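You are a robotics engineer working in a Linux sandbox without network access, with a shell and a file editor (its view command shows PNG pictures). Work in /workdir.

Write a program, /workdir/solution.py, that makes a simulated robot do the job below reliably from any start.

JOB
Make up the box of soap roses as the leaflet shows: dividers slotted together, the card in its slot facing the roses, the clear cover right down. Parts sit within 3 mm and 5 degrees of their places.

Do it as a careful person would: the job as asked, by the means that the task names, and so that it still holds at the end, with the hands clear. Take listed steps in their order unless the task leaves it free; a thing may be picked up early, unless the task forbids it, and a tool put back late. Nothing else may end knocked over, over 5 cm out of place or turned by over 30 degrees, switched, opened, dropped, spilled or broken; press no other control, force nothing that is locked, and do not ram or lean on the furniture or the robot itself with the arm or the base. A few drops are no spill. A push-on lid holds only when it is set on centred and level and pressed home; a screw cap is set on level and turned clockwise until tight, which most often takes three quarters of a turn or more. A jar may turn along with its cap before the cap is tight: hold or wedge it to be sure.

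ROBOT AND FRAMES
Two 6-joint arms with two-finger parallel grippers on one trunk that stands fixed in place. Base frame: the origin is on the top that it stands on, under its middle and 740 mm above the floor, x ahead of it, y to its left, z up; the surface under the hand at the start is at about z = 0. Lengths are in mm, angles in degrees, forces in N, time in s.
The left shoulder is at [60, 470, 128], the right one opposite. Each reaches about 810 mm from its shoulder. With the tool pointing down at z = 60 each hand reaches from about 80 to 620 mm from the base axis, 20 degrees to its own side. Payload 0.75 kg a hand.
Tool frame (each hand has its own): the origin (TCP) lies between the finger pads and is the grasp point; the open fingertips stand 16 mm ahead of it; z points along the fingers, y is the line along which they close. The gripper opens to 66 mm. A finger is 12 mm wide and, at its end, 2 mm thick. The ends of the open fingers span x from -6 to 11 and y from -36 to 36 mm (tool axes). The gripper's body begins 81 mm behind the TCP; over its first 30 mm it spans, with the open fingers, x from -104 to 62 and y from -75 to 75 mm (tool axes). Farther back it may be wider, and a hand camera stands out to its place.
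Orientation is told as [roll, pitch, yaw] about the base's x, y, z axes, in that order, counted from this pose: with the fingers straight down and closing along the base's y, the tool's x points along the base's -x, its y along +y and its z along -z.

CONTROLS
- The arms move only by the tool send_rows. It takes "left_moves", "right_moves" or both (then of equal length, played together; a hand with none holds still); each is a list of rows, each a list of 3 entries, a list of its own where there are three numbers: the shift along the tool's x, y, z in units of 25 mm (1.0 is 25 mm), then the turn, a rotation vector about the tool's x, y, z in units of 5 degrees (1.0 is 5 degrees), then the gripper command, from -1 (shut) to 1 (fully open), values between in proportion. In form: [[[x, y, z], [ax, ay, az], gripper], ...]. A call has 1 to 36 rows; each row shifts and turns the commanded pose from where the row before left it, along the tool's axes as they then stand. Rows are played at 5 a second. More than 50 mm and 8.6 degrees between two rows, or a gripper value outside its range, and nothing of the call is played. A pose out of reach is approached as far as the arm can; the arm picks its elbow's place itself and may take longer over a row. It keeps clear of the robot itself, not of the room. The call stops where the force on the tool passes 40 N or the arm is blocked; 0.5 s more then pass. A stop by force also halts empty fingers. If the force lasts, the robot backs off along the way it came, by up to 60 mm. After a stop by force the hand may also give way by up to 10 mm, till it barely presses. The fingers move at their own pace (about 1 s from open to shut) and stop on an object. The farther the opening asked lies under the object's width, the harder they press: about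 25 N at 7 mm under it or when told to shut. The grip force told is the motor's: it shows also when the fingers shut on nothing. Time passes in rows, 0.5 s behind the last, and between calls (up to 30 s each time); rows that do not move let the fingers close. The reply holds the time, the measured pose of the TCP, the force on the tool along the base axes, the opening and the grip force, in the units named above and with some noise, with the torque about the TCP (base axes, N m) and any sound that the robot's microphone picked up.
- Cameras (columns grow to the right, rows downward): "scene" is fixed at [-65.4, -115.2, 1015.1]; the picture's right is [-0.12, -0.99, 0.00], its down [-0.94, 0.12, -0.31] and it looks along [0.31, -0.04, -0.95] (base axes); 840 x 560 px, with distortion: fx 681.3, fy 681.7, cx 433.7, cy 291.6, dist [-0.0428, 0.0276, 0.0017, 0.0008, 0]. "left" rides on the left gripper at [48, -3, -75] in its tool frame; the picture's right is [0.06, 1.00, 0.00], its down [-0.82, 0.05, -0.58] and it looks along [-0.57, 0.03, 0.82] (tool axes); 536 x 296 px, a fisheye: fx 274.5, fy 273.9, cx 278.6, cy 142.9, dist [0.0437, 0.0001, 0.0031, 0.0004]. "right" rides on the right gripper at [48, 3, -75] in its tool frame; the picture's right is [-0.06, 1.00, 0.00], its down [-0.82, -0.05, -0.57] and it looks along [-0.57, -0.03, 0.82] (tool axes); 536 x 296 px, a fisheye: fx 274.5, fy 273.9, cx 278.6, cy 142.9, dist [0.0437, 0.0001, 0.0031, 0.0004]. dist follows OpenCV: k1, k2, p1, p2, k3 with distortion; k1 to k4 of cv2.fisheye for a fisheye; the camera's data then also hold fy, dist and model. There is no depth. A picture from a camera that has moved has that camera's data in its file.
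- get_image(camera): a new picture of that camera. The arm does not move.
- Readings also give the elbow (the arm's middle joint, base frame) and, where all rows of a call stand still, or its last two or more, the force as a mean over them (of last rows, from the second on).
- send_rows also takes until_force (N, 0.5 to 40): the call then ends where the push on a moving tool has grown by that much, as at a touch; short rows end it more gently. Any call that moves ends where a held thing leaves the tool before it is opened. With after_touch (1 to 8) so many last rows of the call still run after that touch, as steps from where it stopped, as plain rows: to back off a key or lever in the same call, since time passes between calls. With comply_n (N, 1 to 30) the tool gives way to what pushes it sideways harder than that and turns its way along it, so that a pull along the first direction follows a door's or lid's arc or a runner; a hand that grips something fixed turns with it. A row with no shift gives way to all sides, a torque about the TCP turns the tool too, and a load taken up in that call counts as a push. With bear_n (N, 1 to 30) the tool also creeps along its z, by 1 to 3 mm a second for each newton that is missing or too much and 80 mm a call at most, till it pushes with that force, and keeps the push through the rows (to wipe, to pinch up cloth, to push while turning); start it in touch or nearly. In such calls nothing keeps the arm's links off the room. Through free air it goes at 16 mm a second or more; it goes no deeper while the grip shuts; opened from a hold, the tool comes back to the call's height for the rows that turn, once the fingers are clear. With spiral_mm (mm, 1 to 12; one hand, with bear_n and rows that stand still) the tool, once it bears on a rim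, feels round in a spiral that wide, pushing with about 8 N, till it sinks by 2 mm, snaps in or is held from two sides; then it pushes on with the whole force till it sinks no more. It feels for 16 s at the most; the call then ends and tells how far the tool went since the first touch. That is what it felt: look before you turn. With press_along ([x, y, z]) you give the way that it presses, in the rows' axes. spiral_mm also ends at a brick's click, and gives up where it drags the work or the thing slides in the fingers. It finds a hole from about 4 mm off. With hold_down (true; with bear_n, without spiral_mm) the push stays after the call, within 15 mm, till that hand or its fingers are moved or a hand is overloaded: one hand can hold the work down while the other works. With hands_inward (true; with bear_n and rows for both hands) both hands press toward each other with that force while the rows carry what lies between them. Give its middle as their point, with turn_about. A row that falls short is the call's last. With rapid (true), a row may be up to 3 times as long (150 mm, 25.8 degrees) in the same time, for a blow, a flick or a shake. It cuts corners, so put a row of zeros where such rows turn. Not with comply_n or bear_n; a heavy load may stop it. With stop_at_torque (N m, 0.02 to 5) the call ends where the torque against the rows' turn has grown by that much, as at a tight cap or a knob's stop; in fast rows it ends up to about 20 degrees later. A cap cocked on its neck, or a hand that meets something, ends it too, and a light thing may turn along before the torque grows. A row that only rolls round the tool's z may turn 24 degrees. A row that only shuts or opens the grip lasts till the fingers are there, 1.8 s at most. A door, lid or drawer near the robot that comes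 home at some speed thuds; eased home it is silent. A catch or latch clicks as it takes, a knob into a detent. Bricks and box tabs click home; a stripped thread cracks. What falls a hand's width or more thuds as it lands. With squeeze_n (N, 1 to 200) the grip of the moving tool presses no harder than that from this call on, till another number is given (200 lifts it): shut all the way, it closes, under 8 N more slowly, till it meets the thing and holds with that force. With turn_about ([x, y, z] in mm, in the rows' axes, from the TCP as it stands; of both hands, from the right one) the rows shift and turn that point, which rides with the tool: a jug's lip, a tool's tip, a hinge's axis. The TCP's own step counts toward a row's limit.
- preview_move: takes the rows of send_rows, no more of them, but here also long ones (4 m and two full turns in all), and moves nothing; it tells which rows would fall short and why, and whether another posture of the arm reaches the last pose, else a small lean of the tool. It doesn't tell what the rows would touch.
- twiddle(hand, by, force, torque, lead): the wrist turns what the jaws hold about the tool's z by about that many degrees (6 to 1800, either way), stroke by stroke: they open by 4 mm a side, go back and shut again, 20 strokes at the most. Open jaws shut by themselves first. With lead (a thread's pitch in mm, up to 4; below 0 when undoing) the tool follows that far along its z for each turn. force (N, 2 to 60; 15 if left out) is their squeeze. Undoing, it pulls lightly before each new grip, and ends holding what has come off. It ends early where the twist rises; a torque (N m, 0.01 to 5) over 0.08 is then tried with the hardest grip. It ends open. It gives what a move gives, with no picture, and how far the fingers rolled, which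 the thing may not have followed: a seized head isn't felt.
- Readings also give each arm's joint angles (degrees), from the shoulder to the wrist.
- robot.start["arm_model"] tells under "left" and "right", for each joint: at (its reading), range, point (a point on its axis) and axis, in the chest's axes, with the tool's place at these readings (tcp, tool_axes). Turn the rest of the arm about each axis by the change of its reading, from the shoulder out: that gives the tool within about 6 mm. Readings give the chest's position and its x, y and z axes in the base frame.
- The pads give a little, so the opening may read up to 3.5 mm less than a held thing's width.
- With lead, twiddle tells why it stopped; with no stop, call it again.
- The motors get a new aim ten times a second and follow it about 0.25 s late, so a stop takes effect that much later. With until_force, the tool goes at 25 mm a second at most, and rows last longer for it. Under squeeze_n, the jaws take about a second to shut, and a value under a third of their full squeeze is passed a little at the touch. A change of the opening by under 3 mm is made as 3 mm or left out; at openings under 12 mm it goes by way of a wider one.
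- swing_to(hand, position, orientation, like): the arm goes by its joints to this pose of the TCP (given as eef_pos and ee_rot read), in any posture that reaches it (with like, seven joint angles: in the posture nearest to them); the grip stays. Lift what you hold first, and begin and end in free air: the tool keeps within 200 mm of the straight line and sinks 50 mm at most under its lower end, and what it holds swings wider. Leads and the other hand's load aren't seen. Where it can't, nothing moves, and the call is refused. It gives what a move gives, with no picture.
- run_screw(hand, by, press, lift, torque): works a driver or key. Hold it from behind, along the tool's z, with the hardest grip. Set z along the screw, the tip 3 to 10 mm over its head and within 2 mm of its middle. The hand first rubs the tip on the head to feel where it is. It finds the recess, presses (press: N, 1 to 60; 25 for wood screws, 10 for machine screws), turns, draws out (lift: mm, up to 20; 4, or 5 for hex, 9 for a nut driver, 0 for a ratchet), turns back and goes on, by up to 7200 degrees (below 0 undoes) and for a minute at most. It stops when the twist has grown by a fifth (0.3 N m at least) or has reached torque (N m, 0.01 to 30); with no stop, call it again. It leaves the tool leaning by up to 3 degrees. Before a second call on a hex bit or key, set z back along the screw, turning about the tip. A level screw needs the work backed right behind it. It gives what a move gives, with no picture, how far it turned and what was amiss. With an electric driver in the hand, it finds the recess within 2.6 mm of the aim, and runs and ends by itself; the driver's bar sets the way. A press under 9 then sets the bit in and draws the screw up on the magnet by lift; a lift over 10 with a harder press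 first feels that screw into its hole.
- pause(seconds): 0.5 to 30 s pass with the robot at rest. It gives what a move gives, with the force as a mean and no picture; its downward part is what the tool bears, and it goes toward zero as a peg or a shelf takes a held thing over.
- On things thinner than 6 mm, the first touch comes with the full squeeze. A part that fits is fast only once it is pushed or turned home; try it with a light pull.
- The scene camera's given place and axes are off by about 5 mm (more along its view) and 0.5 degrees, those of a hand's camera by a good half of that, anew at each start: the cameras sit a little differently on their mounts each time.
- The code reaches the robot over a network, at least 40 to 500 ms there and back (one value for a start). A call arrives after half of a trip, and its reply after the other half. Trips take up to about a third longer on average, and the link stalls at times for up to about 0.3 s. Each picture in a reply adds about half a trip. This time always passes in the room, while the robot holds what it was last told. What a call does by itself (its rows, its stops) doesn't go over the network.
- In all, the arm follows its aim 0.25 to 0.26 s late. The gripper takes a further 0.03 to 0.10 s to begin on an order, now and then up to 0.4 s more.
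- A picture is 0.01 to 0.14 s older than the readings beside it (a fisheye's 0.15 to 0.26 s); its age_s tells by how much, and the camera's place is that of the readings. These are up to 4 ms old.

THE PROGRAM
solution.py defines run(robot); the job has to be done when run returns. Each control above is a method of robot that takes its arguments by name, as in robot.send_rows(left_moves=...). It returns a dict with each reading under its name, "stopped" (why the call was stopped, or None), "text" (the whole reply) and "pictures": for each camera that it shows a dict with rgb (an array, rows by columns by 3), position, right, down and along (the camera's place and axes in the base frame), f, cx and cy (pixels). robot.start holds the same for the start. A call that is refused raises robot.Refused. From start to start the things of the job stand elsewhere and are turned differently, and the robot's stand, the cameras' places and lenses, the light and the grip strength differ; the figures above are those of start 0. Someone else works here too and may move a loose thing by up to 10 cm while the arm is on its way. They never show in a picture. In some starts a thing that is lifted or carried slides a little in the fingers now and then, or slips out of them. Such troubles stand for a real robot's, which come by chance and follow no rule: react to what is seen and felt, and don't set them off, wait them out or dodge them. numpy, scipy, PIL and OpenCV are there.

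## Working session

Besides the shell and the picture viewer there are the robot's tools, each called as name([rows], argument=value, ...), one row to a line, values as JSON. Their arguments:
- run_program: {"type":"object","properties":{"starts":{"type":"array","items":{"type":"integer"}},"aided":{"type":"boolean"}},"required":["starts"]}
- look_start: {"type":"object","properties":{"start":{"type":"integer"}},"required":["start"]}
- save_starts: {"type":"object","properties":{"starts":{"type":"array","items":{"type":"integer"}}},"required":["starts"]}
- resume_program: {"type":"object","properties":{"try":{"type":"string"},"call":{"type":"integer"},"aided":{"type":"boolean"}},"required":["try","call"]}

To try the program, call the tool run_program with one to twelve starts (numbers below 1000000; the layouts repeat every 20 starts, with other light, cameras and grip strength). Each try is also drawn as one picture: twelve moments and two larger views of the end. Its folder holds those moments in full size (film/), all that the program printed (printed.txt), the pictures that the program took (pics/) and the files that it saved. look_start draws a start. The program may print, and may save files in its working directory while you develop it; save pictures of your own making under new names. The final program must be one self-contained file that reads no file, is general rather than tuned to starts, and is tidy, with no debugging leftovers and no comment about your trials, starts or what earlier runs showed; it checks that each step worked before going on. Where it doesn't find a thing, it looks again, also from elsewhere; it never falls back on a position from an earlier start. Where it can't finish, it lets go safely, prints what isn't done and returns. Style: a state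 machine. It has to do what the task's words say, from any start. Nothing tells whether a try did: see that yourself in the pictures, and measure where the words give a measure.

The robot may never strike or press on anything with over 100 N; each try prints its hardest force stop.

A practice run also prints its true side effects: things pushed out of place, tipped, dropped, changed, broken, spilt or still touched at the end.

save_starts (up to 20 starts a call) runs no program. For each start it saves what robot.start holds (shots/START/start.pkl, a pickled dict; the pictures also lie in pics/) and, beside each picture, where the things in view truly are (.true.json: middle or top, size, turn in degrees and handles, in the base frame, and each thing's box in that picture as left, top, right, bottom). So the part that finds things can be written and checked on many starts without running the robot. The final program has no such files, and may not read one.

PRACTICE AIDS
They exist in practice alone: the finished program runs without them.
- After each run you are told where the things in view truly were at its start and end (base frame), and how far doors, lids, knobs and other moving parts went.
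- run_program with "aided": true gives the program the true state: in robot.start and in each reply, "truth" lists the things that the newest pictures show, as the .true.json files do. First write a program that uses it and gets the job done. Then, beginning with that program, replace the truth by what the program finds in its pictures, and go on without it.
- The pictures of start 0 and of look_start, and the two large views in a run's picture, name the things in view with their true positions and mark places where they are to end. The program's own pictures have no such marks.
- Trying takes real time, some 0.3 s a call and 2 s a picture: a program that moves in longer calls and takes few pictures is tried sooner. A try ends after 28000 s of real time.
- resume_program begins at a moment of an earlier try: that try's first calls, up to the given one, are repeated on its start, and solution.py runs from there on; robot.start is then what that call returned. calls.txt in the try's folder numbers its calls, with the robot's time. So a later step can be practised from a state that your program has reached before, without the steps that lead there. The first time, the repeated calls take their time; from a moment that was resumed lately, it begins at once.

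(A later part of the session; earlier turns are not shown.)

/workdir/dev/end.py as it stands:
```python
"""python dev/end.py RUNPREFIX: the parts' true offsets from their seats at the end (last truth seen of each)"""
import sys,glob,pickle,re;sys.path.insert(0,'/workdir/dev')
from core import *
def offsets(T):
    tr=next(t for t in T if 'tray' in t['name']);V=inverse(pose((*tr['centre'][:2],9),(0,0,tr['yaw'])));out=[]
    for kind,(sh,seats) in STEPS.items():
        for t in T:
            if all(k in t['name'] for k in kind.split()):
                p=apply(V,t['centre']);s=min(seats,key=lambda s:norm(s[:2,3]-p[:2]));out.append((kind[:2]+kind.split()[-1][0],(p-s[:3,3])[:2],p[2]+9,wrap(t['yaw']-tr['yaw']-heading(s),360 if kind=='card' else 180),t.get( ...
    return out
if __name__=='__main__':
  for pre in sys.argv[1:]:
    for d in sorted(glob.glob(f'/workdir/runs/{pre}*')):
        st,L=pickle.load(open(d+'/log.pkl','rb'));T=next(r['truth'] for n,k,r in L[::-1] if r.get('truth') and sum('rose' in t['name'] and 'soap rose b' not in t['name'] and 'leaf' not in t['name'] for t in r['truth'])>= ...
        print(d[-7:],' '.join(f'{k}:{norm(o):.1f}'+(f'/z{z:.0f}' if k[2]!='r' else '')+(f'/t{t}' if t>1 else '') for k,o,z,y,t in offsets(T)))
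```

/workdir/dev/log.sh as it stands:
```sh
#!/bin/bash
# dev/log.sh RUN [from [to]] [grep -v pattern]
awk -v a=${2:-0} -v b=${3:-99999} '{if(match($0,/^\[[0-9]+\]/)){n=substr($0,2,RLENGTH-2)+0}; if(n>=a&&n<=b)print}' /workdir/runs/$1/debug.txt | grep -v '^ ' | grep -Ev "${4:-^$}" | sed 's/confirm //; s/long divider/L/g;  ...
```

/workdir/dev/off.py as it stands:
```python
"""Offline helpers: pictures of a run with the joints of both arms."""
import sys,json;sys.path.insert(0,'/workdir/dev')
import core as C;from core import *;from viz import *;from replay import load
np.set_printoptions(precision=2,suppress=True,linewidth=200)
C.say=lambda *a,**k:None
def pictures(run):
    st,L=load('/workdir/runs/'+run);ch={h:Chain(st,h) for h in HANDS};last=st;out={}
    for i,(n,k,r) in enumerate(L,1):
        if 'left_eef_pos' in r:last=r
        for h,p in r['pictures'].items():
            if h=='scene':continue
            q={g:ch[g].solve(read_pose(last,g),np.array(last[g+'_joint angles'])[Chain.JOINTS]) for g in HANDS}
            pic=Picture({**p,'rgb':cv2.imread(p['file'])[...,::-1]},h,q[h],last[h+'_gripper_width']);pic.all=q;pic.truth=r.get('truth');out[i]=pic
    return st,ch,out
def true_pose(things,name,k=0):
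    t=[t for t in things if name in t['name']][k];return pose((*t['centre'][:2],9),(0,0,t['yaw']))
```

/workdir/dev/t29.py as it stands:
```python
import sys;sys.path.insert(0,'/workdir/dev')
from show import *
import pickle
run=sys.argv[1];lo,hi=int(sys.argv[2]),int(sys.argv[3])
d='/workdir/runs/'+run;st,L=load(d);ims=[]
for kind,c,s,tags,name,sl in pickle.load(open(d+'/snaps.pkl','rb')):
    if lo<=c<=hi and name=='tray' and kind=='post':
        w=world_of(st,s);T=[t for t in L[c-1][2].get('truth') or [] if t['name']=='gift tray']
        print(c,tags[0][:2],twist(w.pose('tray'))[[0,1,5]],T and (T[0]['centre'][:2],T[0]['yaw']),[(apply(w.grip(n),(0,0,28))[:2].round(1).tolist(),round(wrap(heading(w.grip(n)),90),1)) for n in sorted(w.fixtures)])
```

```bash
cd /workdir && export OMP_NUM_THREADS=1 OPENBLAS_NUM_THREADS=1; python dev/end.py 021_; grep -H '!!' runs/021_*/debug.txt | sed 's/runs.//; s/.debug.txt//'; dev/log.sh 021_start66 125 200 | cut -c1-130
```

```text
start54 lod:0.7/z33 shd:0.7/z33 shd:0.3/z33 cac:2.5/z48/t4 pir:1.1 pir:2.0 pir:0.8 pur:1.5 pur:0.7 pur:0.3 coc:1.0/z62
start61 lod:0.3/z33 shd:0.7/z33 shd:0.2/z33 cac:1.2/z48 pir:0.7 pir:0.9 pir:1.4 pur:1.1 pur:1.5 pur:1.8 coc:1.0/z62
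start62 lod:1.0/z33 shd:0.0/z33 shd:1.0/z33 cac:0.8/z48 pir:0.9 pir:1.4 pir:0.9 pur:1.5 pur:1.0 pur:1.7 coc:0.0/z62
start64 lod:0.8/z33 shd:0.5/z33 shd:0.8/z33 cac:5.3/z48 pir:1.2 pir:1.7 pir:0.7 pur:1.5 pur:1.1 pur:0.4 coc:1.0/z62
start66 lod:0.1/z33 shd:0.6/z33 shd:0.7/z33 cac:42.1/z10/t90 pir:122.9 pir:244.4 pir:259.1 pur:160.4 pur:234.4 pur:257.5 coc:232.0/z52
start69 lod:0.9/z33 shd:0.4/z33 shd:0.4/z33 cac:1.6/z48/t4 pir:0.2 pir:1.6 pir:1.0 pur:2.1 pur:2.0 pur:0.3 coc:1.0/z62
start71 lod:0.2/z33 shd:1.4/z33 shd:0.3/z33 cac:1.2/z48/t3 pir:2.2 pir:1.6 pir:0.4 pur:1.4 pur:2.0 pur:1.8 coc:1.0/z62
start74 lod:0.5/z33 shd:0.6/z33 shd:0.7/z33 cac:2.8/z48/t4 pir:1.1 pir:1.3 pir:0.2 pur:1.2 pur:0.3 pur:0.6 coc:1.4/z62
start75 lod:0.7/z33 shd:0.3/z33 shd:1.2/z33 cac:1.0/z48/t4 pir:0.8 pir:1.6 pir:0.1 pur:1.5 pur:1.1 pur:2.0 coc:1.0/z62
start76 lod:0.1/z33 shd:1.0/z33 shd:0.4/z33 cac:2.0/z48/t4 pir:0.2 pir:0.2 pir:0.2 pur:1.0 pur:1.2 pur:2.0 coc:1.0/z62
start78 lod:1.0/z33 shd:1.2/z33 shd:1.1/z33 cac:2.1/z48/t3 pir:1.2 pir:1.3 pir:1.1 pur:1.4 pur:1.7 pur:2.3 coc:1.4/z62
start79 lod:1.0/z33 shd:1.1/z33 shd:0.5/z33 cac:1.0/z48 pir:2.0 pir:1.0 pir:2.0 pur:1.0 pur:1.0 pur:2.2 coc:0.0/z62
021_start54:[197] !! the right hand is held up on its way down
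021_start54:[210] !! the right hand is held up on its way down
021_start54:[226] !! the right hand is held up on its way down
021_start54:[239] !! the right hand is held up on its way down
021_start54:[550] !! the right arm stopped on its way: stopped in row 6 (right hand): the held thing left the tool; the commanded pose is now the measured one
021_start66:[120] !! the short divider 2 is not where it should be
021_start66:[209] !! the card is not where it should be
021_start66:[217] !! the card is not where it should be
021_start66:[241] !! the card is not where it should be
021_start66:[247] !! the card is not where it should be
021_start66:[253] !! the card is not where it should be
021_start66:[259] !! the card is not where it should be
021_start66:[265] !! the card is not where it should be
021_start69:[174] !! the right hand is held up on its way down
021_start74:[117] !! the short divider 1 is not where it should be
021_start75:[450] !! the cover is not where it should be
021_start75:[470] !! the cover is not where it should be
021_start75:[490] !! the cover is not where it should be
021_start76:[206] !! the pink rose 2 is not where it should be
021_start76:[444] !! the tray is not where it should be
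021_start78:[172] !! the right hand is held up on its way down
021_start78:[187] !! the card has caught on an edge
021_start78:[281] !! the pink rose 1 is not where it should be
021_start78:[545] !! the cover has caught on an edge
021_start79:[397] !! the purple rose 1 is not where it should be
[126] tray True 133/143 44/44 89/99
[126] search S2 1.0 [406.81 30.08 -1.14] [1. -1.]
[126] == choose
[126] plan 3.49 S2 [31.5 -3. ] right [-17. 0. 15.5 0. -20. 0. ] True
[126] == pick
[129] S2 True 88/99 17/17 71/82
[131] S2 True 60/71 0/3 60/68
[131] before grip S2 [-206.4 98.3 14. ] 89.3 r-0.8 p0.1 true [-204.8 99.4 14. ] -90 t0
[134] down 9 [0.5 -0.2 0.6]
[135] down 0 [2.3 -0.5 1.1]
[138] at grip [2.21 -0.51 1.04 0.13 -0.24 -0.05]
[139] shut 1.0 [0.46 -0.64 1.04 0.13 -0.04 -0.25]
[141] S2 False 8/28 0/0 8/28
[141] lifted S2 [-206.4 92.6 27.6] 89.3 r-0.5 p1.1 true [-205.7 93.4 28. ] -90 t1
[141] == carry
[145] tray True 343/392 105/113 238/279
[145] S2 True 78/108 28/31 50/77
[145] sight S2 [38.4 -10.6 69.8] 89.7 r0.7 p1.5 true [36.2 -10.4 71. ] -90 t1
[145] == line_up
[150] tray True 308/362 84/98 223/264
[150] S2 True 85/117 29/36 56/81
[150] sight S2 [31.5 -4.1 61. ] 89.8 r0.6 p0.9 true [29. -2.5 62. ] -90 t1
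[151] down 31 [-0.3 0. -0.1]
[151] == slide_in
[152] down 26.0 [-0.1 0.7 0.4]
[153] down 20.6 [-0.5 -0.2 0.4]
[154] down 15.2 [-0.5 -0.4 0. ]
[155] tray True 201/214 45/47 156/166
[155] S2 True 61/83 15/30 46/53
[155] sight S2 [32.8 -3.7 39.5] 89.9 r-0.6 p-0.3 true [31.1 -3.5 40. ] -90 t2
[156] down 9.8 [-0.2 -1. -0. ]
[157] down 4.4 [0.2 -0.9 0.4]
[158] down -1 [0.9 -0.2 0.3]
[160] tray True 282/323 84/92 197/231
[160] S2 None 26/50 9/9 17/41
[160] S2 True 32/32 9/9 23/23 x4
[160] sight S2 [32.7 -3.2 22.8] 89.1 r-2.8 p-0.2 true [31. -2.5 25. ] -90 t1
[163] == check
[166] tray True 366/408 102/114 263/294
[166] S2 True 101/107 12/12 89/95
[166] sight S2 [31.8 -2.1 24.5] 89.9 r-2.2 p0.3 true [32. -1.4 24. ] -90 t0
[166] misfit S2 1.33
[166] == choose
[166] plan 0.0 card [0. 64.] right [0. 0. 43. 0. 0. 0.] True
[166] == pick
[169] card True 94/104 55/55 39/49
[171] card True 68/73 4/5 64/68
[171] before grip card [207.7 135. 28.7] 0.2 r4.2 p-0.1 true [212.5 143.7 29. ] 0 t5
[174] down 9 [0.7 -0.8 0.4]
[175] down 0 [0.3 0.5 -0.1]
[175] at grip [0.28 0.54 -0.09 0.23 0.07 -0.03]
[176] shut 0.3 [-0.17 0.54 -0.38 0.23 0.27 -0.02]
[178] card None 15/31 0/3 15/28
[178] lifted card [206.5 136.6 52.7] 0.2 r-0.5 p0.3 true [212.5 145.7 53. ] 0 t0
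[178] == carry
[182] tray True 307/397 83/95 224/302
[182] card True 114/143 58/72 56/71
[182] sight card [-0.5 67.2 92.4] -0.7 r2.4 p-0.4 true [2.7 76.1 88. ] 0 t1
[182] == line_up
[186] tray True 300/390 86/97 215/293
[186] card True 121/142 68/71 53/71
[186] sight card [-0.2 65.4 74.4] 0.3 r0.2 p-0.2 true [2.7 74.1 70. ] 1 t1
[187] down 28.5 [0.5 -0.1 0.4]
[187] == slide_in
[188] down 23.5 [0.5 -0. 0.1]
[189] down 18.6 [-0.2 -0.1 -0.6]
[190] down 13.7 [0.7 -0.7 -0.4]
[191] tray True 232/242 80/86 152/156
[191] card True 71/72 57/58 14/14
[191] sight card [0.7 66. 53.6] 0.4 r0.3 p0.6 true [3.7 73.1 48. ] 0 t1
[192] down 8.8 [0.2 0.1 -0.8]
[193] down 3.9 [0.2 0.1 0.9]
[194] down 0 [1.3 0.3 4.2]
[196] tray True 282/362 86/97 196/265
[196] card True 61/68 43/45 18/23
[196] sight card [-0.1 65.7 43.9] 0.5 r0.7 p-0.4 true [1.7 72. 39. ] 0 t2
[199] == check
```

```bash
cd /workdir && export OMP_NUM_THREADS=1 OPENBLAS_NUM_THREADS=1; python dev/show.py 021_start66 s1.7 169 171 182 186 >/dev/null; python dev/t29.py 021_start66 100 200 | cut -c1-80;  dev/log.sh 021_start66 100 126 | cut -c1-130
```

```text
102 (101, 'left') [ 303.29 -173.49  -90.92] ([301.0, -172.0], -91.0) [([-0.1, -2
102 (102, 'right') [ 303.54 -172.82  -90.88] ([301.0, -172.0], -91.0) [([-0.1, -
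108 (107, 'left') [ 303.26 -173.07  -90.95] ([301.0, -172.0], -91.0) [([-0.1, -3
108 (108, 'right') [ 302.93 -173.1   -91.03] ([301.0, -172.0], -91.0) [([-0.1, -
124 (124, 'left') [ 303.27 -173.07  -91.1 ] ([302.0, -172.0], -91.0) [([-0.1, -3
126 (126, 'left') [ 303.27 -173.11  -91.13] ([302.0, -172.0], -91.0) [([-0.1, -2
145 (144, 'left') [ 303.23 -173.39  -91.24] ([302.0, -171.0], -91.0) [([-0.1, -2
145 (145, 'right') [ 304.94 -173.31  -91.08] ([302.0, -171.0], -91.0) [([-0.2, -
150 (149, 'left') [ 305.02 -173.35  -91.13] ([302.0, -171.0], -91.0) [([-0.2, -2
150 (150, 'right') [ 305.03 -173.31  -91.14] ([302.0, -171.0], -91.0) [([-0.1, -
155 (155, 'left') [ 304.82 -172.47  -91.17] ([302.0, -170.0], -91.0) [([-0.1, -3
160 (159, 'left') [ 305.4  -171.77  -91.11] ([302.0, -169.0], -91.0) [([-0.1, -3
160 (160, 'right') [ 306.28 -171.19  -91.06] ([302.0, -169.0], -91.0) [([-0.1, -
166 (165, 'left') [ 306.32 -171.24  -91.07] ([302.0, -169.0], -91.0) [([-0.1, -3
166 (166, 'right') [ 306.2  -171.39  -91.06] ([302.0, -169.0], -91.0) [([-0.1, -
182 (181, 'left') [ 306.28 -171.81  -91.01] ([303.0, -169.0], -91.0) [([-0.1, -3
182 (182, 'right') [ 305.77 -172.25  -91.06] ([303.0, -169.0], -91.0) [([-0.1, -
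186 (185, 'left') [ 305.77 -172.32  -91.06] ([303.0, -169.0], -91.0) [([-0.1, -3
186 (186, 'right') [ 305.65 -172.22  -91.06] ([303.0, -169.0], -91.0) [([-0.1, -
191 (191, 'left') [ 305.36 -172.33  -91.04] ([303.0, -169.0], -91.0) [([-0.1, -3
196 (195, 'left') [ 305.26 -172.36  -91.01] ([303.0, -169.0], -91.0) [([-0.1, -3
196 (196, 'right') [ 304.87 -172.24  -91.03] ([303.0, -169.0], -91.0) [([-0.1, -
[100] down -1 [0.6 0.6 1.3]
[102] tray True 175/205 72/86 103/120
[102] S1 True 64/74 8/8 56/66
[102] sight S1 [-31.3 -2.9 24.6] -89.6 r-1.4 p-0.5 true [-32. -2.6 25. ] -90 t1
[105] == check
[108] tray True 304/336 101/108 204/228
[108] S1 True 131/134 10/10 121/124
[108] sight S1 [-31.6 -3.1 24.7] 90.0 r-2.7 p0.2 true [-32. -2.6 24. ] -90 t0
[108] misfit S1 0.69
[108] == choose
[108] plan 3.4 S2 [31.5 -3. ] right [-28. 0. 15.5 0. -20. 0. ] True
[108] == pick
[111] S2 True 88/100 18/18 70/82
[113] S2 True 63/79 0/3 63/76
[113] before grip S2 [-205.6 98.7 13.9] 89.3 r-0.8 p0.0 true [-204.8 100.4 14. ] -90 t0
[115] down 9 [-0.4 -0.2 1.1]
[116] down 0 [-0. 0.2 1.4]
[116] at grip [-0.01 0.19 1.36 0.24 0.09 0.15]
[117] shut 15.8 [0.1 -0.76 0.99 -0.23 0.09 -0.13]
[120] !! the S2 is not where it should be
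[120] == recover
[121] == search
[124] tray True 79/82 13/13 67/69
[126] tray True 133/143 44/44 89/99
[126] search S2 1.0 [406.81 30.08 -1.14] [1. -1.]
[126] == choose
[126] plan 3.49 S2 [31.5 -3. ] right [-17. 0. 15.5 0. -20. 0. ] True
[126] == pick
```

View /workdir/dev/a.png

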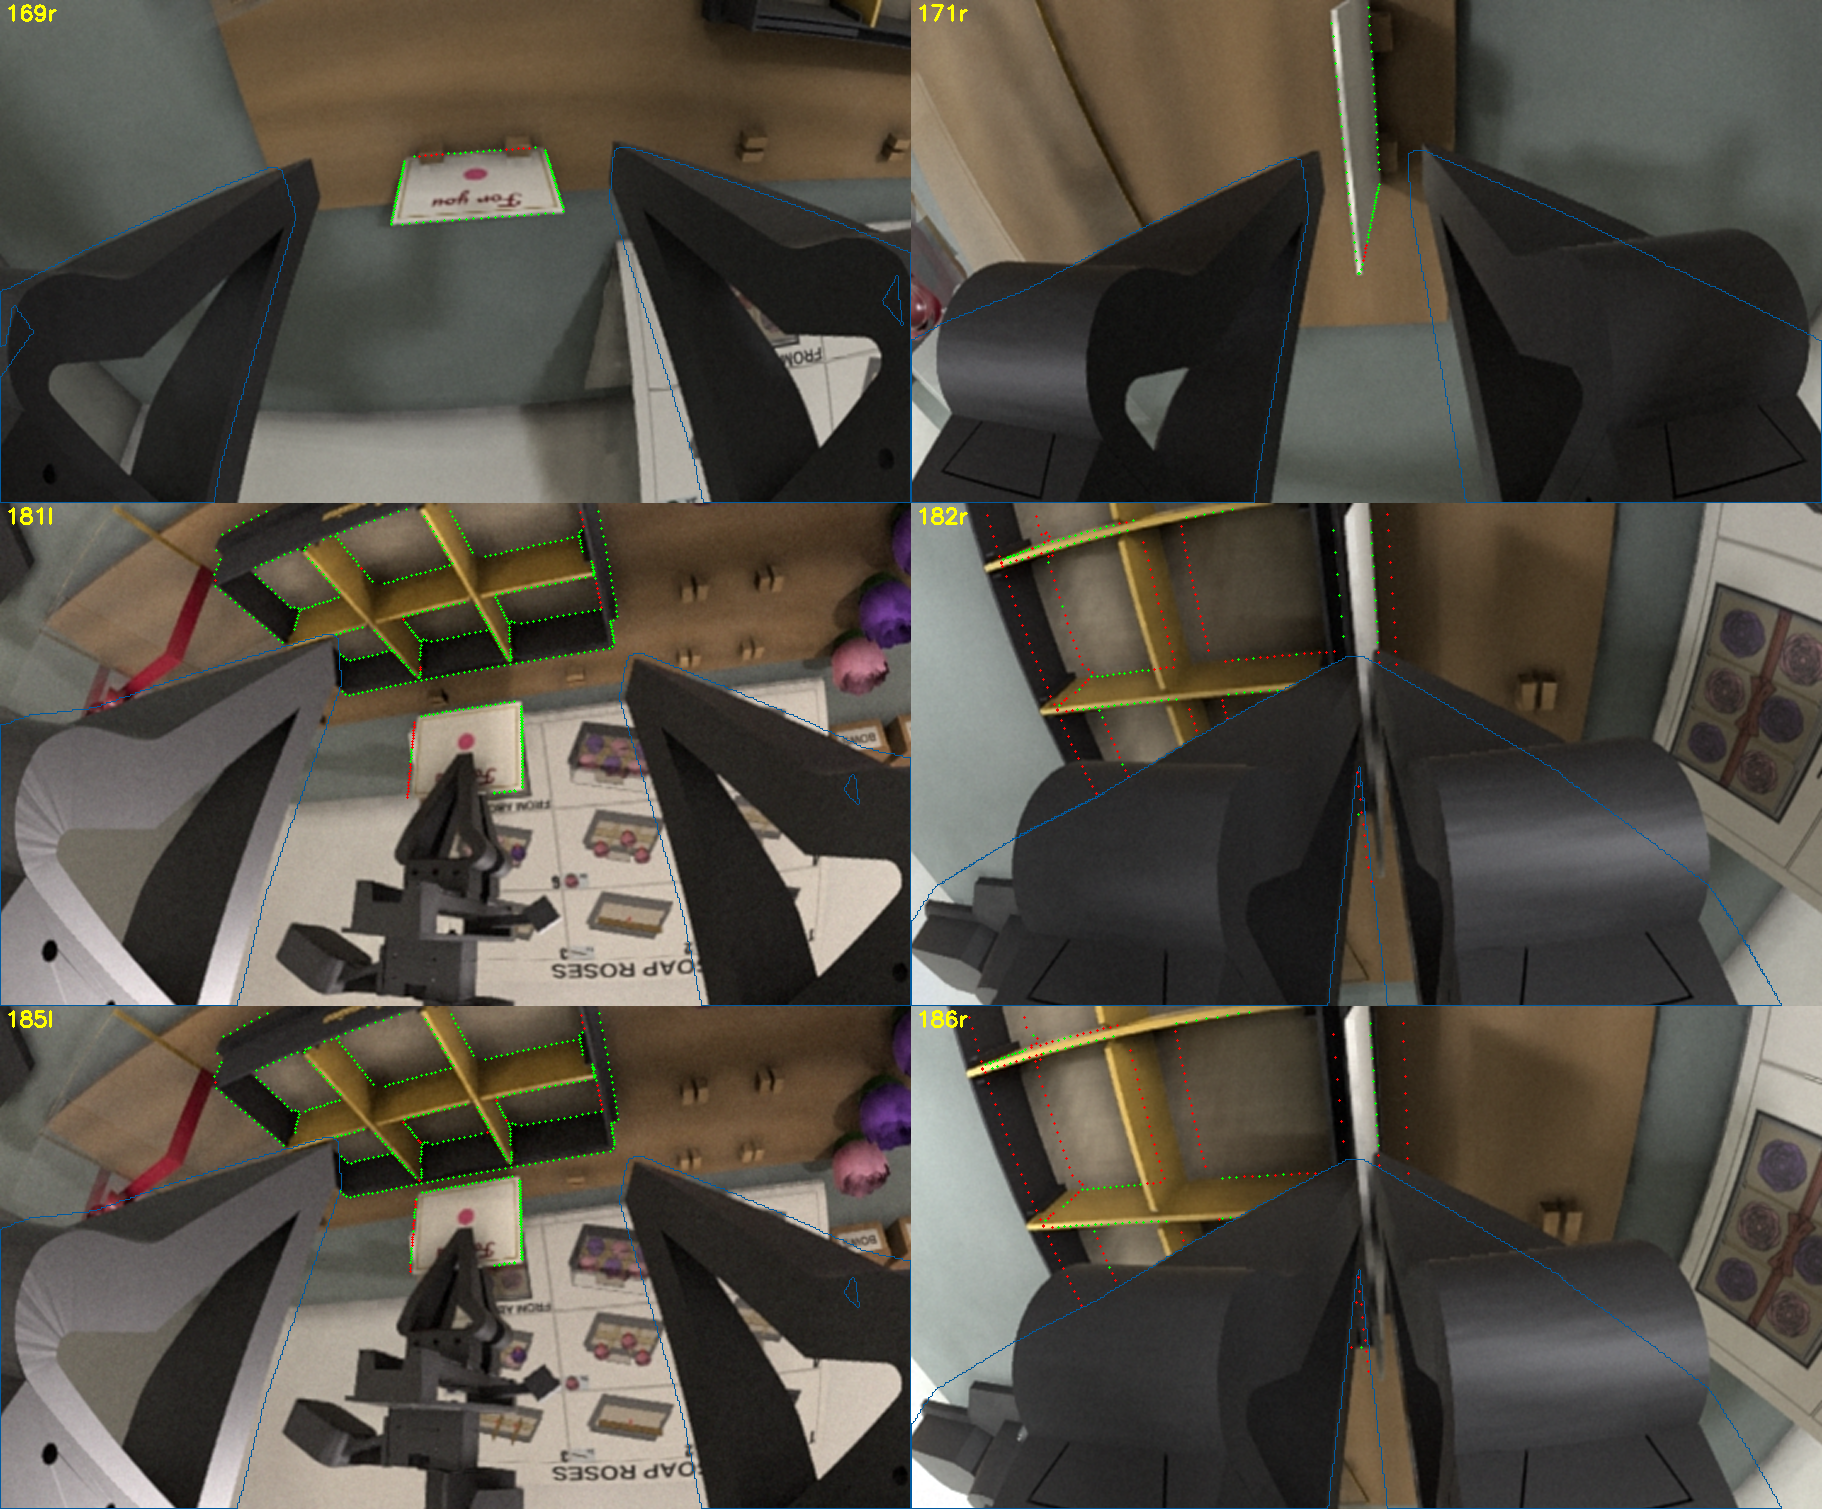

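```bash
cd /workdir; wc -l src/*.py; cat src/h_lookout.py
```

```text
  200 src/a_geometry.py
  245 src/b_models.py
  131 src/c_vision.py
  293 src/d_world.py
  115 src/e_search.py
  115 src/f_arm.py
  133 src/g_bench.py
  218 src/h_lookout.py
  132 src/i_plan.py
  378 src/j_job.py
 1960 total


# ---------------------------------------------------------------- finding and measuring the things

SURVEY = [("right", tool_pose((230, -160, 240), 0, -15)), ("right", tool_pose((250, -340, 250), 0, -15)),
          ("right", tool_pose((300, -290, 260), -90, -15)), ("right", tool_pose((300, -130, 230), 70)),
          ("left", tool_pose((230, 130, 240), 0, -15)), ("left", tool_pose((330, 290, 240), -80, -10)),
          ("left", tool_pose((240, 0, 230), -20, -5)), ("left", tool_pose((230, 260, 250), 0, -15)),
          ("right", tool_pose((230, -460, 260), 0, -15)), ("right", tool_pose((300, -400, 250), 110, -15))]
LEAST_RATING = {"cover": 0.45, "card": 0.75}


def is_rose(name):
    return isinstance(SHAPES[name], Rose)


def doubt(name):
    """How far a part may be from where a search puts it: plates lean, the cover may tilt."""
    if is_rose(name):
        return np.r_[5, 5, 0.3, 0, 0, 0]
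    return np.r_[5, 5, 3, 2.5, 2.5, 3] if name == "cover" else np.r_[5, 5, 0.2, 2.5, 0.1, 3]


def middle(name):
    return np.array([0, 0, {"tray": FLOOR, "cover": 55, "card": 30}.get(name, 20)])


def nearer_hand(point):
    return "left" if point[1] > 0 else "right"


class Lookout(Bench):
    """Searches for things with the hand cameras and keeps their poses up to date."""

    def __init__(self, robot):
        super().__init__(robot)
        self.calibrated = set()
        self.first_pictures = {hand: Picture(robot.start["pictures"][hand], hand, arm.joints, arm.opening)
                               for hand, arm in self.arms.items()}

    def spot(self, name):
        return apply(self.world.pose(name), middle(name))

    def shoot(self, arm):
        picture = arm.picture()
        if arm.hand in self.first_pictures:
            self.world.find_mount([self.first_pictures.pop(arm.hand), picture])
            say("mount", arm.hand, self.world.x[self.world.slots[arm.hand][12:18]])  #D
        elif self.world.sigma(arm.hand)[12:15].max() > 0.08 and arm.opening > FULL_OPENING - 2:
            self.world.fit(picture, None, 6)
        return picture

    def overview(self, hand, T):
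        arm = self.take_turn(hand)
        self.open_if_empty(arm)
        self.travel(arm, T)
        return self.shoot(arm)

    def view(self, hand, point, distance, slant, yaws=ALL_ROUND):
        arm = self.take_turn(hand)
        self.aim_camera(arm, point, distance, slant, yaws)
        return self.shoot(arm)

    def second_view(self, hand, point, distance, slant):
        """A view from another side than the one that the hand has now."""
        yaw = heading(self.arms[hand].tool @ DOWN)
        for turns in ((-110, -80, -50, 50, 80, 110), (-30, -15, 15, 30)):
            with contextlib.suppress(OutOfReach):
                return self.view(hand, point, distance, slant, yaw + np.array(turns))
        return self.view(hand, point, distance, slant)

    def confirm(self, pictures, name, slack=None, guess=None):
        """Fits a thing, which may have shifted by the slack or more, to pictures; tells whether it is there."""
        for scale in (0,) if slack is None else (1, 4):
            twin, total = self.world.clone(), Fit()
            if scale:
                twin.loosen(name, slack * scale)
            for picture in pictures:
                twin.loosen(picture.hand, np.full(6, 0.25 * (scale > 1)))
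                total += twin.fit(picture, name, 16 + 2 * scale, guess)
                say("", show=(twin, picture, [name]))  #D
            say("confirm", name, total.there, total, *[f"x{scale}"] * (scale > 1))  #D
            if total.there:
                self.world.adopt(twin)
                break
        for picture in pictures:
            self.world.register(picture)
        return total.there

    def tray_in(self, picture, near, half):
        self.world.register(picture)
        rating, guess = search_tray(picture, near, half, empty=not self.world.fixtures)
        say("tray search", rating, twist(guess)[[0, 1, 5]])  #D
        if "tray" in self.world.anchors and abs(wrap(heading(guess) - heading(self.world.pose("tray")))) > 90:
            guess = guess @ turn(z=180)
        return guess if rating > 0.6 else None

    def measure_tray(self, hand, near):
        """Looks for the tray round a place and tells its front from its back; says whether that worked."""
        first = self.view(hand, near, 320, 8)
        guess = self.tray_in(first, near, 210)
        if guess is None:
            return False
        second = self.second_view(hand, guess[:3, 3], 270, 12)
        twin = self.world.clone()
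        guesses = [guess] if twin.fixtures else [guess, guess @ turn(z=180)]
        best, *others = twin.choose([first, second], "tray", guesses, STANDING * 40)
        say("tray", best, "|", others, twist(twin.pose("tray"))[[0, 1, 5]], show=(twin, second, ["tray"]))  #D
        if not best.there or any(best.merit < other.merit + 0.05 for other in others):
            return False
        self.world.adopt(twin)
        self.calibrated.add(hand)
        return True

    def find_tray(self):
        """Searches for the tray with the free hands: where it last was, and then all over the bench."""
        hands = [hand for hand in HANDS if not self.held(hand)]
        if "tray" in self.world.anchors:
            near = self.spot("tray")
            for hand in sorted(hands, key=lambda hand: hand != nearer_hand(near)):
                with contextlib.suppress(OutOfReach):
                    if self.measure_tray(hand, near):
                        return
        for hand, T in SURVEY:
            guess = self.tray_in(self.overview(hand, T), (300, -130), 300) if hand in hands else None
            with contextlib.suppress(OutOfReach):
                if guess is not None and self.measure_tray(hand, guess[:3, 3]):
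                    return
        raise Lost("tray")

    def calibrate(self, hand):
        """Has the arm's errors measured against the tray before the arm is first relied on."""
        for slant in (10, 25):
            if hand in self.calibrated:
                return
            picture = self.view(hand, self.spot("tray"), 320, slant)
            guess = self.tray_in(picture, self.spot("tray"), 180)
            if guess is None or norm(guess[:2, 3] - self.spot("tray")[:2]) > 45:
                continue
            if self.confirm([picture], "tray", guess=guess):
                if self.confirm([self.second_view(hand, self.spot("tray"), 270, 20)], "tray", STANDING * 0.1):
                    self.calibrated.add(hand)
        if hand not in self.calibrated:
            raise Lost("tray")

    def missing(self):
        return [name for name in KIND if name not in self.world.anchors]

    def note_found(self, name, T):
        """Puts a part on what is under it: the tray, the board or the table."""
        local = inverse(self.world.pose("tray")) @ T
        if (np.abs(local[:2, 3]) < (INNER, POCKET + 5)).all():
            self.world.put(name, raised(local, FLOOR), doubt(name), "tray")
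        else:
            beside = is_rose(name) and bool(self.clips) and self.on_board(T[:3, 3]) < 0
            self.world.put(name, raised(T, -BOARD_TOP * beside), doubt(name))

    def recognise(self, pictures):
        """Puts the missing parts where these pictures show them; returns the weak matches."""
        world, hints = self.world, []
        for picture in pictures:
            world.register(picture)

        def vacant(places):
            points = np.c_[places, np.full(len(places), BOARD_TOP + 20)]
            free = (places[:, 0] > 70) & (self.before_leaflet(points) > -30) & (np.abs(places[:, 1]) < 700)
            for other in world.anchors:
                if SHAPES[other].colour in (STEPS[kind][0].colour, "red"):
                    free &= SHAPES[other].distance(apply(inverse(world.pose(other)), points)) > 15
            return free

        for kind in sorted(STEPS, key=lambda kind: kind != "cover"):
            names = [name for name in self.missing() if KIND[name] == kind]
            for name, (rating, T) in zip(names, PATTERNS[kind].search(pictures, vacant, len(names)) if names else []):
                say("search", name, rating, twist(T)[[0, 1, 5]], off_truth(name, T))  #D
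                if rating > LEAST_RATING.get(kind, 0.7):
                    self.note_found(name, T)
                elif rating > 0.15:
                    hints.append((name, T))
        return hints

    def close_up(self, hand, name, T, tried=()):
        """A picture of a part at T from the side on which it shows best, but not along the yaws tried."""
        distance, slant = (190, 10) if is_rose(name) else (320 if name == "cover" else 230, 35)
        front = heading(T) + np.r_[45:136:22.5]
        sides = [front] * (name == "card") + [np.r_[front, front + 180]] * (not is_rose(name))
        for yaws in sides + [ALL_ROUND]:
            fresh = [yaw for yaw in yaws if all(abs(wrap(yaw - other)) > 35 for other in tried)]
            with contextlib.suppress(OutOfReach):
                return self.view(hand, apply(T, middle(name)), distance, slant, fresh)
        raise OutOfReach(f"the {hand} camera cannot get a view of the {name}")

    def look_round(self, places):
        """Pictures of the places given and then of the whole bench, each with whether enough has been seen."""
        for place in places:
            with contextlib.suppress(OutOfReach):
                yield self.view(nearer_hand(place), place, 330, 10), False
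                yield self.second_view(nearer_hand(place), place, 300, 25), True
        for count, (hand, T) in enumerate(SURVEY, 1):
            self.calibrate(hand)
            yield self.overview(hand, T), count >= 6

    def survey(self, places=()):
        """Looks till all parts are found, and takes a closer look where one might be."""
        pictures, visited = [], []
        for picture, enough in self.look_round(places):
            pictures.append(picture)
            self.confirm([picture], "tray", STANDING * 0.1)
            for name, T in self.recognise(pictures) if enough else ():
                if name in self.missing() and all(norm(T[:3, 3] - other) > 30 for other in visited):
                    visited.append(T[:3, 3])
                    with contextlib.suppress(OutOfReach):
                        close = self.close_up(nearer_hand(T[:3, 3]), name, T)
                        pictures.append(close)
                        self.recognise([close])
            if not self.missing():
                return
        raise Trouble("not found: " + ", ".join(self.missing()))
```

```bash
cd /workdir; cat src/d_world.py
```

```text
# ---------------------------------------------------------------- the filter

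ARM_SIGMA = np.r_[3, 1.5, 2, 4, 4, 3,                  # joint offsets
                  0, 0.4, 0.4, 0.4, 0.4, 0,            # sag of each joint
                  2.2, 1.8, 3.5, 0.25, 0.25, 0.25,     # camera mount
                  4, 4, 2, 0.6, 0.6, 0]                # foot of the arm
ARM_DRIFT = 0.015
JOINT_NOISE = np.array([0.04, 0.04, 0.04, 0.06, 0.06, 0.06])
STANDING = np.array([1, 1, 0.003, 0.002, 0.002, 0.6])
LEAST_STEP = {"dark": 0.13, "black": 0.04, "gold": 0.05, "white": 0.08, "red": 0.08,
              "pink": 0.3, "purple": 0.3}


class Fit:
    """How well a thing's outline matched: counts of all its points, of those that fix its x, and its y."""

    def __init__(self, expected=np.zeros(3), matched=np.zeros(3)):
        self.expected, self.matched = expected, matched
        self.merit = matched[0] / (expected[0] + 20)

    def __add__(self, other):
        return Fit(self.expected + other.expected, self.matched + other.matched)

    @property
    def there(self):
        """Whether the thing is there; None if too little of it shows to tell."""
        if self.expected[0] < 20:
            return None
        if (self.matched > self.expected * (0.5, 0.4, 0.4) + (3, -4, -4)).all():
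            return True
        return False if self.matched[0] < 0.3 * self.expected[0] else None

    def __repr__(self):  #D
        return " ".join(f"{m:.0f}/{e:.0f}" for m, e in zip(self.matched, self.expected))  #D


class World:
    """Joint offsets, sag and camera mount of both arms, and the poses of the parts, in one filter."""

    def __init__(self, chains):
        self.chains = chains
        sizes = [(hand, len(ARM_SIGMA)) for hand in HANDS] + [(name, 6) for name in SHAPES]
        sizes += [(hand + " play", 6) for hand in HANDS]
        ends = np.cumsum([size for _, size in sizes])
        self.slots = {name: np.arange(end - size, end) for (name, size), end in zip(sizes, ends)}
        self.x, self.P = np.zeros(ends[-1]), np.zeros((ends[-1], ends[-1]))
        self.joints = {hand: chains[hand].zero for hand in HANDS}
        self.anchors, self.holders = {}, {}
        self.fixtures = set()       # the dividers that are in, whose outlines count as the tray's
        for hand in HANDS:
            self.reset(hand, ARM_SIGMA)
            self.reset(hand + " play", JOINT_NOISE)

    def clone(self):
        twin = copy.copy(self)
        for name in ("x", "P", "joints", "anchors", "holders"):
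            setattr(twin, name, copy.copy(getattr(self, name)))
        return twin

    def adopt(self, twin):
        vars(self).update(vars(twin))

    def reset(self, name, sigma):
        i = self.slots[name]
        self.x[i], self.P[i, :], self.P[:, i] = 0, 0, 0
        self.loosen(name, sigma)

    def loosen(self, name, sigma):
        """Allows for an unseen change; a part that is held turns about the fingertips."""
        i, change = self.slots[name][:len(sigma)], np.diag(sigma).astype(float)
        if self.holders.get(name) in HANDS:
            change[:3, 3:] = np.cross(apply(inverse(self.anchors[name]), FINGER_TIP), np.radians(change[3:, 3:])).T
        self.P[np.ix_(i, i)] += change @ change.T

    def sigma(self, name):
        return np.sqrt(np.abs(np.diag(self.P)[self.slots[name]]))

    def read(self, hand, T, rough):
        """Takes the joint angles from the tool's pose as read, which is told more finely than they are."""
        solved = self.chains[hand].solve(T, rough)
        self.moved(hand, rough if solved is None or np.abs(solved - rough).max() > 2 else solved)

    def moved(self, hand, joints):
        travel = np.abs(joints - self.joints[hand])
        self.loosen(hand, ARM_DRIFT * np.sqrt(travel + travel.mean()))
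        kept, play = np.exp(-travel / 0.5), self.slots[hand + " play"]
        self.x[play] *= kept
        self.P[play, :] *= kept[:, None]
        self.P[:, play] *= kept
        self.loosen(hand + " play", JOINT_NOISE * np.sqrt(1 - kept ** 2))
        self.joints[hand] = joints

    def put(self, name, T, sigma, holder=None):
        """Sets a part's pose in the frame of what it rides with."""
        self.anchors[name], self.holders[name] = T, holder
        self.reset(name, sigma)

    def forget(self, name):
        self.anchors.pop(name, None)
        self.holders.pop(name, None)
        self.fixtures.discard(name)

    def joint_error(self, hand, q, x=None):
        x = self.x if x is None else x
        arm = x[self.slots[hand]]
        return arm[:6] + arm[6:12] * self.chains[hand].leverage(q) + x[self.slots[hand + " play"]]

    def foot(self, hand, x=None):
        x = self.x if x is None else x
        shoulder = pose(self.chains[hand].shoulder)
        return shoulder @ pose6(x[self.slots[hand][18:]]) @ inverse(shoulder)

    def tool(self, hand, x=None, q=None):
        q = self.joints[hand] if q is None else q
        return self.foot(hand, x) @ self.chains[hand].forward(q + self.joint_error(hand, q, x))

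    def readings_for(self, hand, T, near=None):
        """The joint readings at which the tool truly has the pose T, or None."""
        chain, T = self.chains[hand], inverse(self.foot(hand)) @ T
        q = chain.reach(T) if near is None else chain.solve(T, near)
        return None if q is None else q - self.joint_error(hand, q - self.x[self.slots[hand][:6]])

    def mount(self, hand, x=None):
        x = self.x if x is None else x
        return self.chains[hand].mount @ pose6(x[self.slots[hand][12:18]])

    def grip(self, name, x=None):
        x = self.x if x is None else x
        return self.anchors[name] @ pose6(x[self.slots[name]])

    def frame(self, holder, x=None):
        """The pose of what a part rides with: a hand, the tray, or the table (None)."""
        return np.eye(4) if not holder else self.tool(holder, x) if holder in HANDS else self.grip(holder, x)

    def pose(self, name):
        return self.frame(self.holders[name]) @ self.grip(name)

    def in_camera(self, hand, names, x):
        """The poses of the named parts (None: the hand's own tool) in that hand's camera frame."""
        frames = {h: self.frame(h, x) for h in {hand} | {self.holders[name] for name in names if name}}
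        camera = inverse(frames[hand] @ self.mount(hand, x))
        return {name: camera @ frames[self.holders[name]] @ self.grip(name, x) if name
                else camera @ frames[hand] for name in names}

    def register(self, picture):
        hand = picture.hand
        picture.camera = self.tool(hand, q=picture.joints) @ self.mount(hand)
        picture.mask_fingers(self.mount(hand), 3 if self.sigma(hand)[12:15].max() < 1 else 12)

    def cast(self, hand, poses, rays):
        """Distance and colour name of the first known thing along rays in the camera frame."""
        depth, colours = np.full(len(rays), np.inf), np.full(len(rays), "", "U6")
        solids = [(T, SHAPES[name]) for name, T in poses.items() if name]
        camera = inverse(self.tool(hand) @ self.mount(hand))
        solids.append((camera @ self.tool(OTHER[hand]), HAND_SHAPE))
        for T, shape in solids:
            distance, colour = shape.hit(inverse(T)[:3, 3], rays @ T[:3, :3])
            nearer = distance < depth
            depth[nearer], colours[nearer] = distance[nearer], colour[nearer]
        return depth, colours

    def outline(self, picture, name, poses):
        """The sample points that should show as the thing's outline, their outward normals, colours and worth."""
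        T, eye = poses[name], inverse(poses[name])[:3, 3]
        if name:
            points, tangents, tints = SHAPES[name].samples(eye)
        else:
            points, tangents, inward = finger_edges(picture.opening)
        seen = apply(T, points)
        pixels = picture.project(seen)
        along = picture.project(apply(T, points + 0.1 * tangents)) - pixels
        normals = unit(along)[:, ::-1] * (1, -1)
        if not name:
            into = picture.project(apply(T, points + 0.1 * inward)) - pixels
            keep = picture.inside(pixels)
            normals *= -np.sign((into * normals).sum(1))[:, None]
            return points[keep], normals[keep], np.full(keep.sum(), "dark"), np.ones(keep.sum())
        keep = picture.clear(pixels) & (norm(along) * norm(seen) > 4)
        points, seen, pixels, normals, tints = (values[keep] for values in (points, seen, pixels, normals, tints))
        probes = pixels + normals * np.array([0, -0.4, 0.4, -1.6, 1.6])[:, None, None]
        depth, colours = self.cast(picture.hand, poses, picture.rays(probes.reshape(-1, 2)))
        depth, colours = depth.reshape(5, -1), colours.reshape(5, -1)
        own = colours == tints
        keep = (depth[0] > norm(seen) - 1) & (own[1] != own[2]) & (own[1] == own[3]) & (own[2] == own[4])
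        keep &= (colours != "other").all(0)
        shaded = np.isin(colours, ("cream", "pink", "purple")).any(0) & (name == "tray" and bool(self.fixtures))
        worth = np.where(shaded | (tints != SHAPES[name].colour), 0.25, 1)
        if "cover" in poses:    # it dims what lies behind it, and its rim may be taken for a divider
            cover, U = SHAPES["cover"], inverse(poses["cover"])
            worth[cover.hit(U[:3, 3], unit(seen) @ U[:3, :3].T, through="")[0] < norm(seen) - 3] *= 0.6
            if name in self.fixtures:
                rim = picture.project(apply(poses["cover"], cover.points[cover.tints == "gold"]))
                keep &= norm(pixels[:, None] - rim).min(1) > 9
        normals *= np.where(own[1], 1, -1)[:, None]
        return SHAPES[name].refine(points[keep]), normals[keep], tints[keep], worth[keep]

    def fit(self, picture, thing, reach=12, guess=None):
        """Refines the filter by a thing's outline (None: the fingers') and rates the match."""
        hand, now = picture.hand, self.joints[picture.hand]
        names = [thing] + sorted(self.fixtures if thing == "tray" else ())
        self.moved(hand, picture.joints)
        prior, x = self.P, self.x.copy()
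        if guess is not None:
            x[self.slots[thing]] = twist(inverse(self.anchors[thing]) @ guess)
        known = [None] + list(self.anchors)
        poses = self.in_camera(hand, known, x)
        blocks = {hand} | {self.holders[n] for n in names if n and self.holders[n]}
        blocks |= {b + " play" for b in blocks if b in HANDS} | {n for n in names if n}
        slopes = {name: np.zeros((6, len(x))) for name in names}
        for i in np.concatenate([self.slots[b] for b in blocks]):
            nudged = self.in_camera(hand, names, x + 0.01 * (np.arange(len(x)) == i))
            for name in names:
                slopes[name][:, i] = twist(inverse(poses[name]) @ nudged[name]) / 0.01
        self.register(picture)
        for limit in (reach, reach * 0.7, reach * 0.45, reach * 0.3, 2.5, 2.5):
            matches = {name: self.match(picture, name, poses, slopes[name], limit) for name in names}
            for _ in range(3):
                H, g, total = np.zeros_like(prior), np.zeros(len(x)), Fit()
                for name, (points, normals, targets, scale, slack, counts, expected) in matches.items():
                    misses = ((targets - picture.project(apply(poses[name], points))) * normals).sum(1)
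                    J = edge_slopes(picture, poses[name], points, normals) @ slopes[name]
                    weights = 1 / (1 + (misses / scale) ** 2) ** 2 / scale ** 2 / max(1, len(points) / 100)
                    H += J.T @ (J * weights[:, None])
                    g += J.T @ (weights * (misses + J @ (x - self.x)))
                    share = 1 if name == thing else 0.5
                    total += Fit(share * expected, share * counts[np.abs(misses) < slack].sum(0))
                P = np.linalg.solve(np.eye(len(x)) + prior @ H, prior)
                x = self.x + P @ g
                poses = self.in_camera(hand, known, x)
        self.x, self.P = x, (P + P.T) / 2
        self.register(picture)
        self.moved(hand, now)
        return total

    def find_mount(self, pictures):
        """Finds how a camera sits on its hand by where the open fingers show in its first pictures."""
        hand, scores = pictures[0].hand, 0
        shifts = lattice(*[np.arange(-half, half + 0.1, 0.6) for half in (7.2, 6, 10.8)])
        poses = self.in_camera(hand, [None], self.x)
        for picture in pictures:
            points, normals, *_ = self.outline(picture, None, poses)
            pixels = picture.project(apply(poses[None], points) - shifts[:, None]).astype(np.float32)
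            logs = np.log(cv2.GaussianBlur(picture.rgb[..., 0], (0, 0), 1) + 10)
            outer, inner = (cv2.remap(logs, pixels + np.float32(side * normals), None, cv2.INTER_LINEAR,
                                      borderMode=cv2.BORDER_REPLICATE) for side in (2, -2))
            scores = scores + np.clip(outer - inner, -0.5, 0.5).sum(1)
        place = self.slots[hand][12:15]
        self.x[place], self.P[place, place] = shifts[scores.argmax()], 0.7 ** 2
        for picture in pictures:
            self.fit(picture, None, 6)

    def choose(self, pictures, name, candidates, sigma):
        """Adopts the candidate pose whose outline suits the pictures best; returns its fits."""
        trials = []
        for T in candidates:
            twin = self.clone()
            twin.put(name, T, sigma)
            trials.append((sum((twin.fit(picture, name, 16) for picture in pictures), Fit()), twin))
        trials.sort(key=lambda trial: -trial[0].merit)
        self.adopt(trials[0][1])
        return [fit for fit, _ in trials]

    def match(self, picture, name, poses, slopes, limit):
        """Outline points with the picture's edges next to them, how far to trust these, and their counts."""
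        points, normals, tints, worth = self.outline(picture, name, poses)
        seen = apply(poses[name], points)
        pixels = picture.project(seen)
        if not len(points):
            return points, normals, pixels, np.ones(0), 1, np.zeros((0, 3)), np.zeros(3)
        roughness = SHAPES[name].roughness if name else 0
        slack = max(1.2, 1.5 * roughness * picture.focal[0] / norm(seen).mean())
        worth = worth * ((tints == "white") | ~picture.dazzled(pixels - 1.5 * normals))
        own = edge_slopes(picture, poses[name], points, normals)
        counts, J = np.c_[np.ones(len(own)), unit(own[:, :2]) ** 2] * worth[:, None], own @ slopes
        reach = np.clip(np.minimum(3 * np.sqrt(((J @ self.P) * J).sum(1)), limit), 2.2 * slack, None)
        offsets, found = np.zeros(len(points)), np.zeros(len(points), bool)
        for colour in np.unique(tints):
            alike = tints == colour
            offsets[alike], steps = picture.find_edges(colour, pixels[alike], normals[alike], reach[alike])
            found[alike] = steps > LEAST_STEP[colour]
        targets = pixels + normals * offsets[:, None]
        scale = np.maximum(0.7, (reach - 1.5) * 0.7)
        return points[found], normals[found], targets[found], scale[found], slack, counts[found], counts.sum(0)


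def edge_slopes(picture, T, points, normals):
    """How far each outline point moves along its normal for a small twist of the thing."""
    pixels = picture.project(apply(T, points))
    moves = np.stack([picture.project(apply(T, points + 0.01 * axis)) - pixels for axis in np.eye(3)], 2)
    shift = np.einsum("nk,nkj->nj", normals, moves) / 0.01
    return np.c_[shift, np.radians(np.cross(points, shift))]
```

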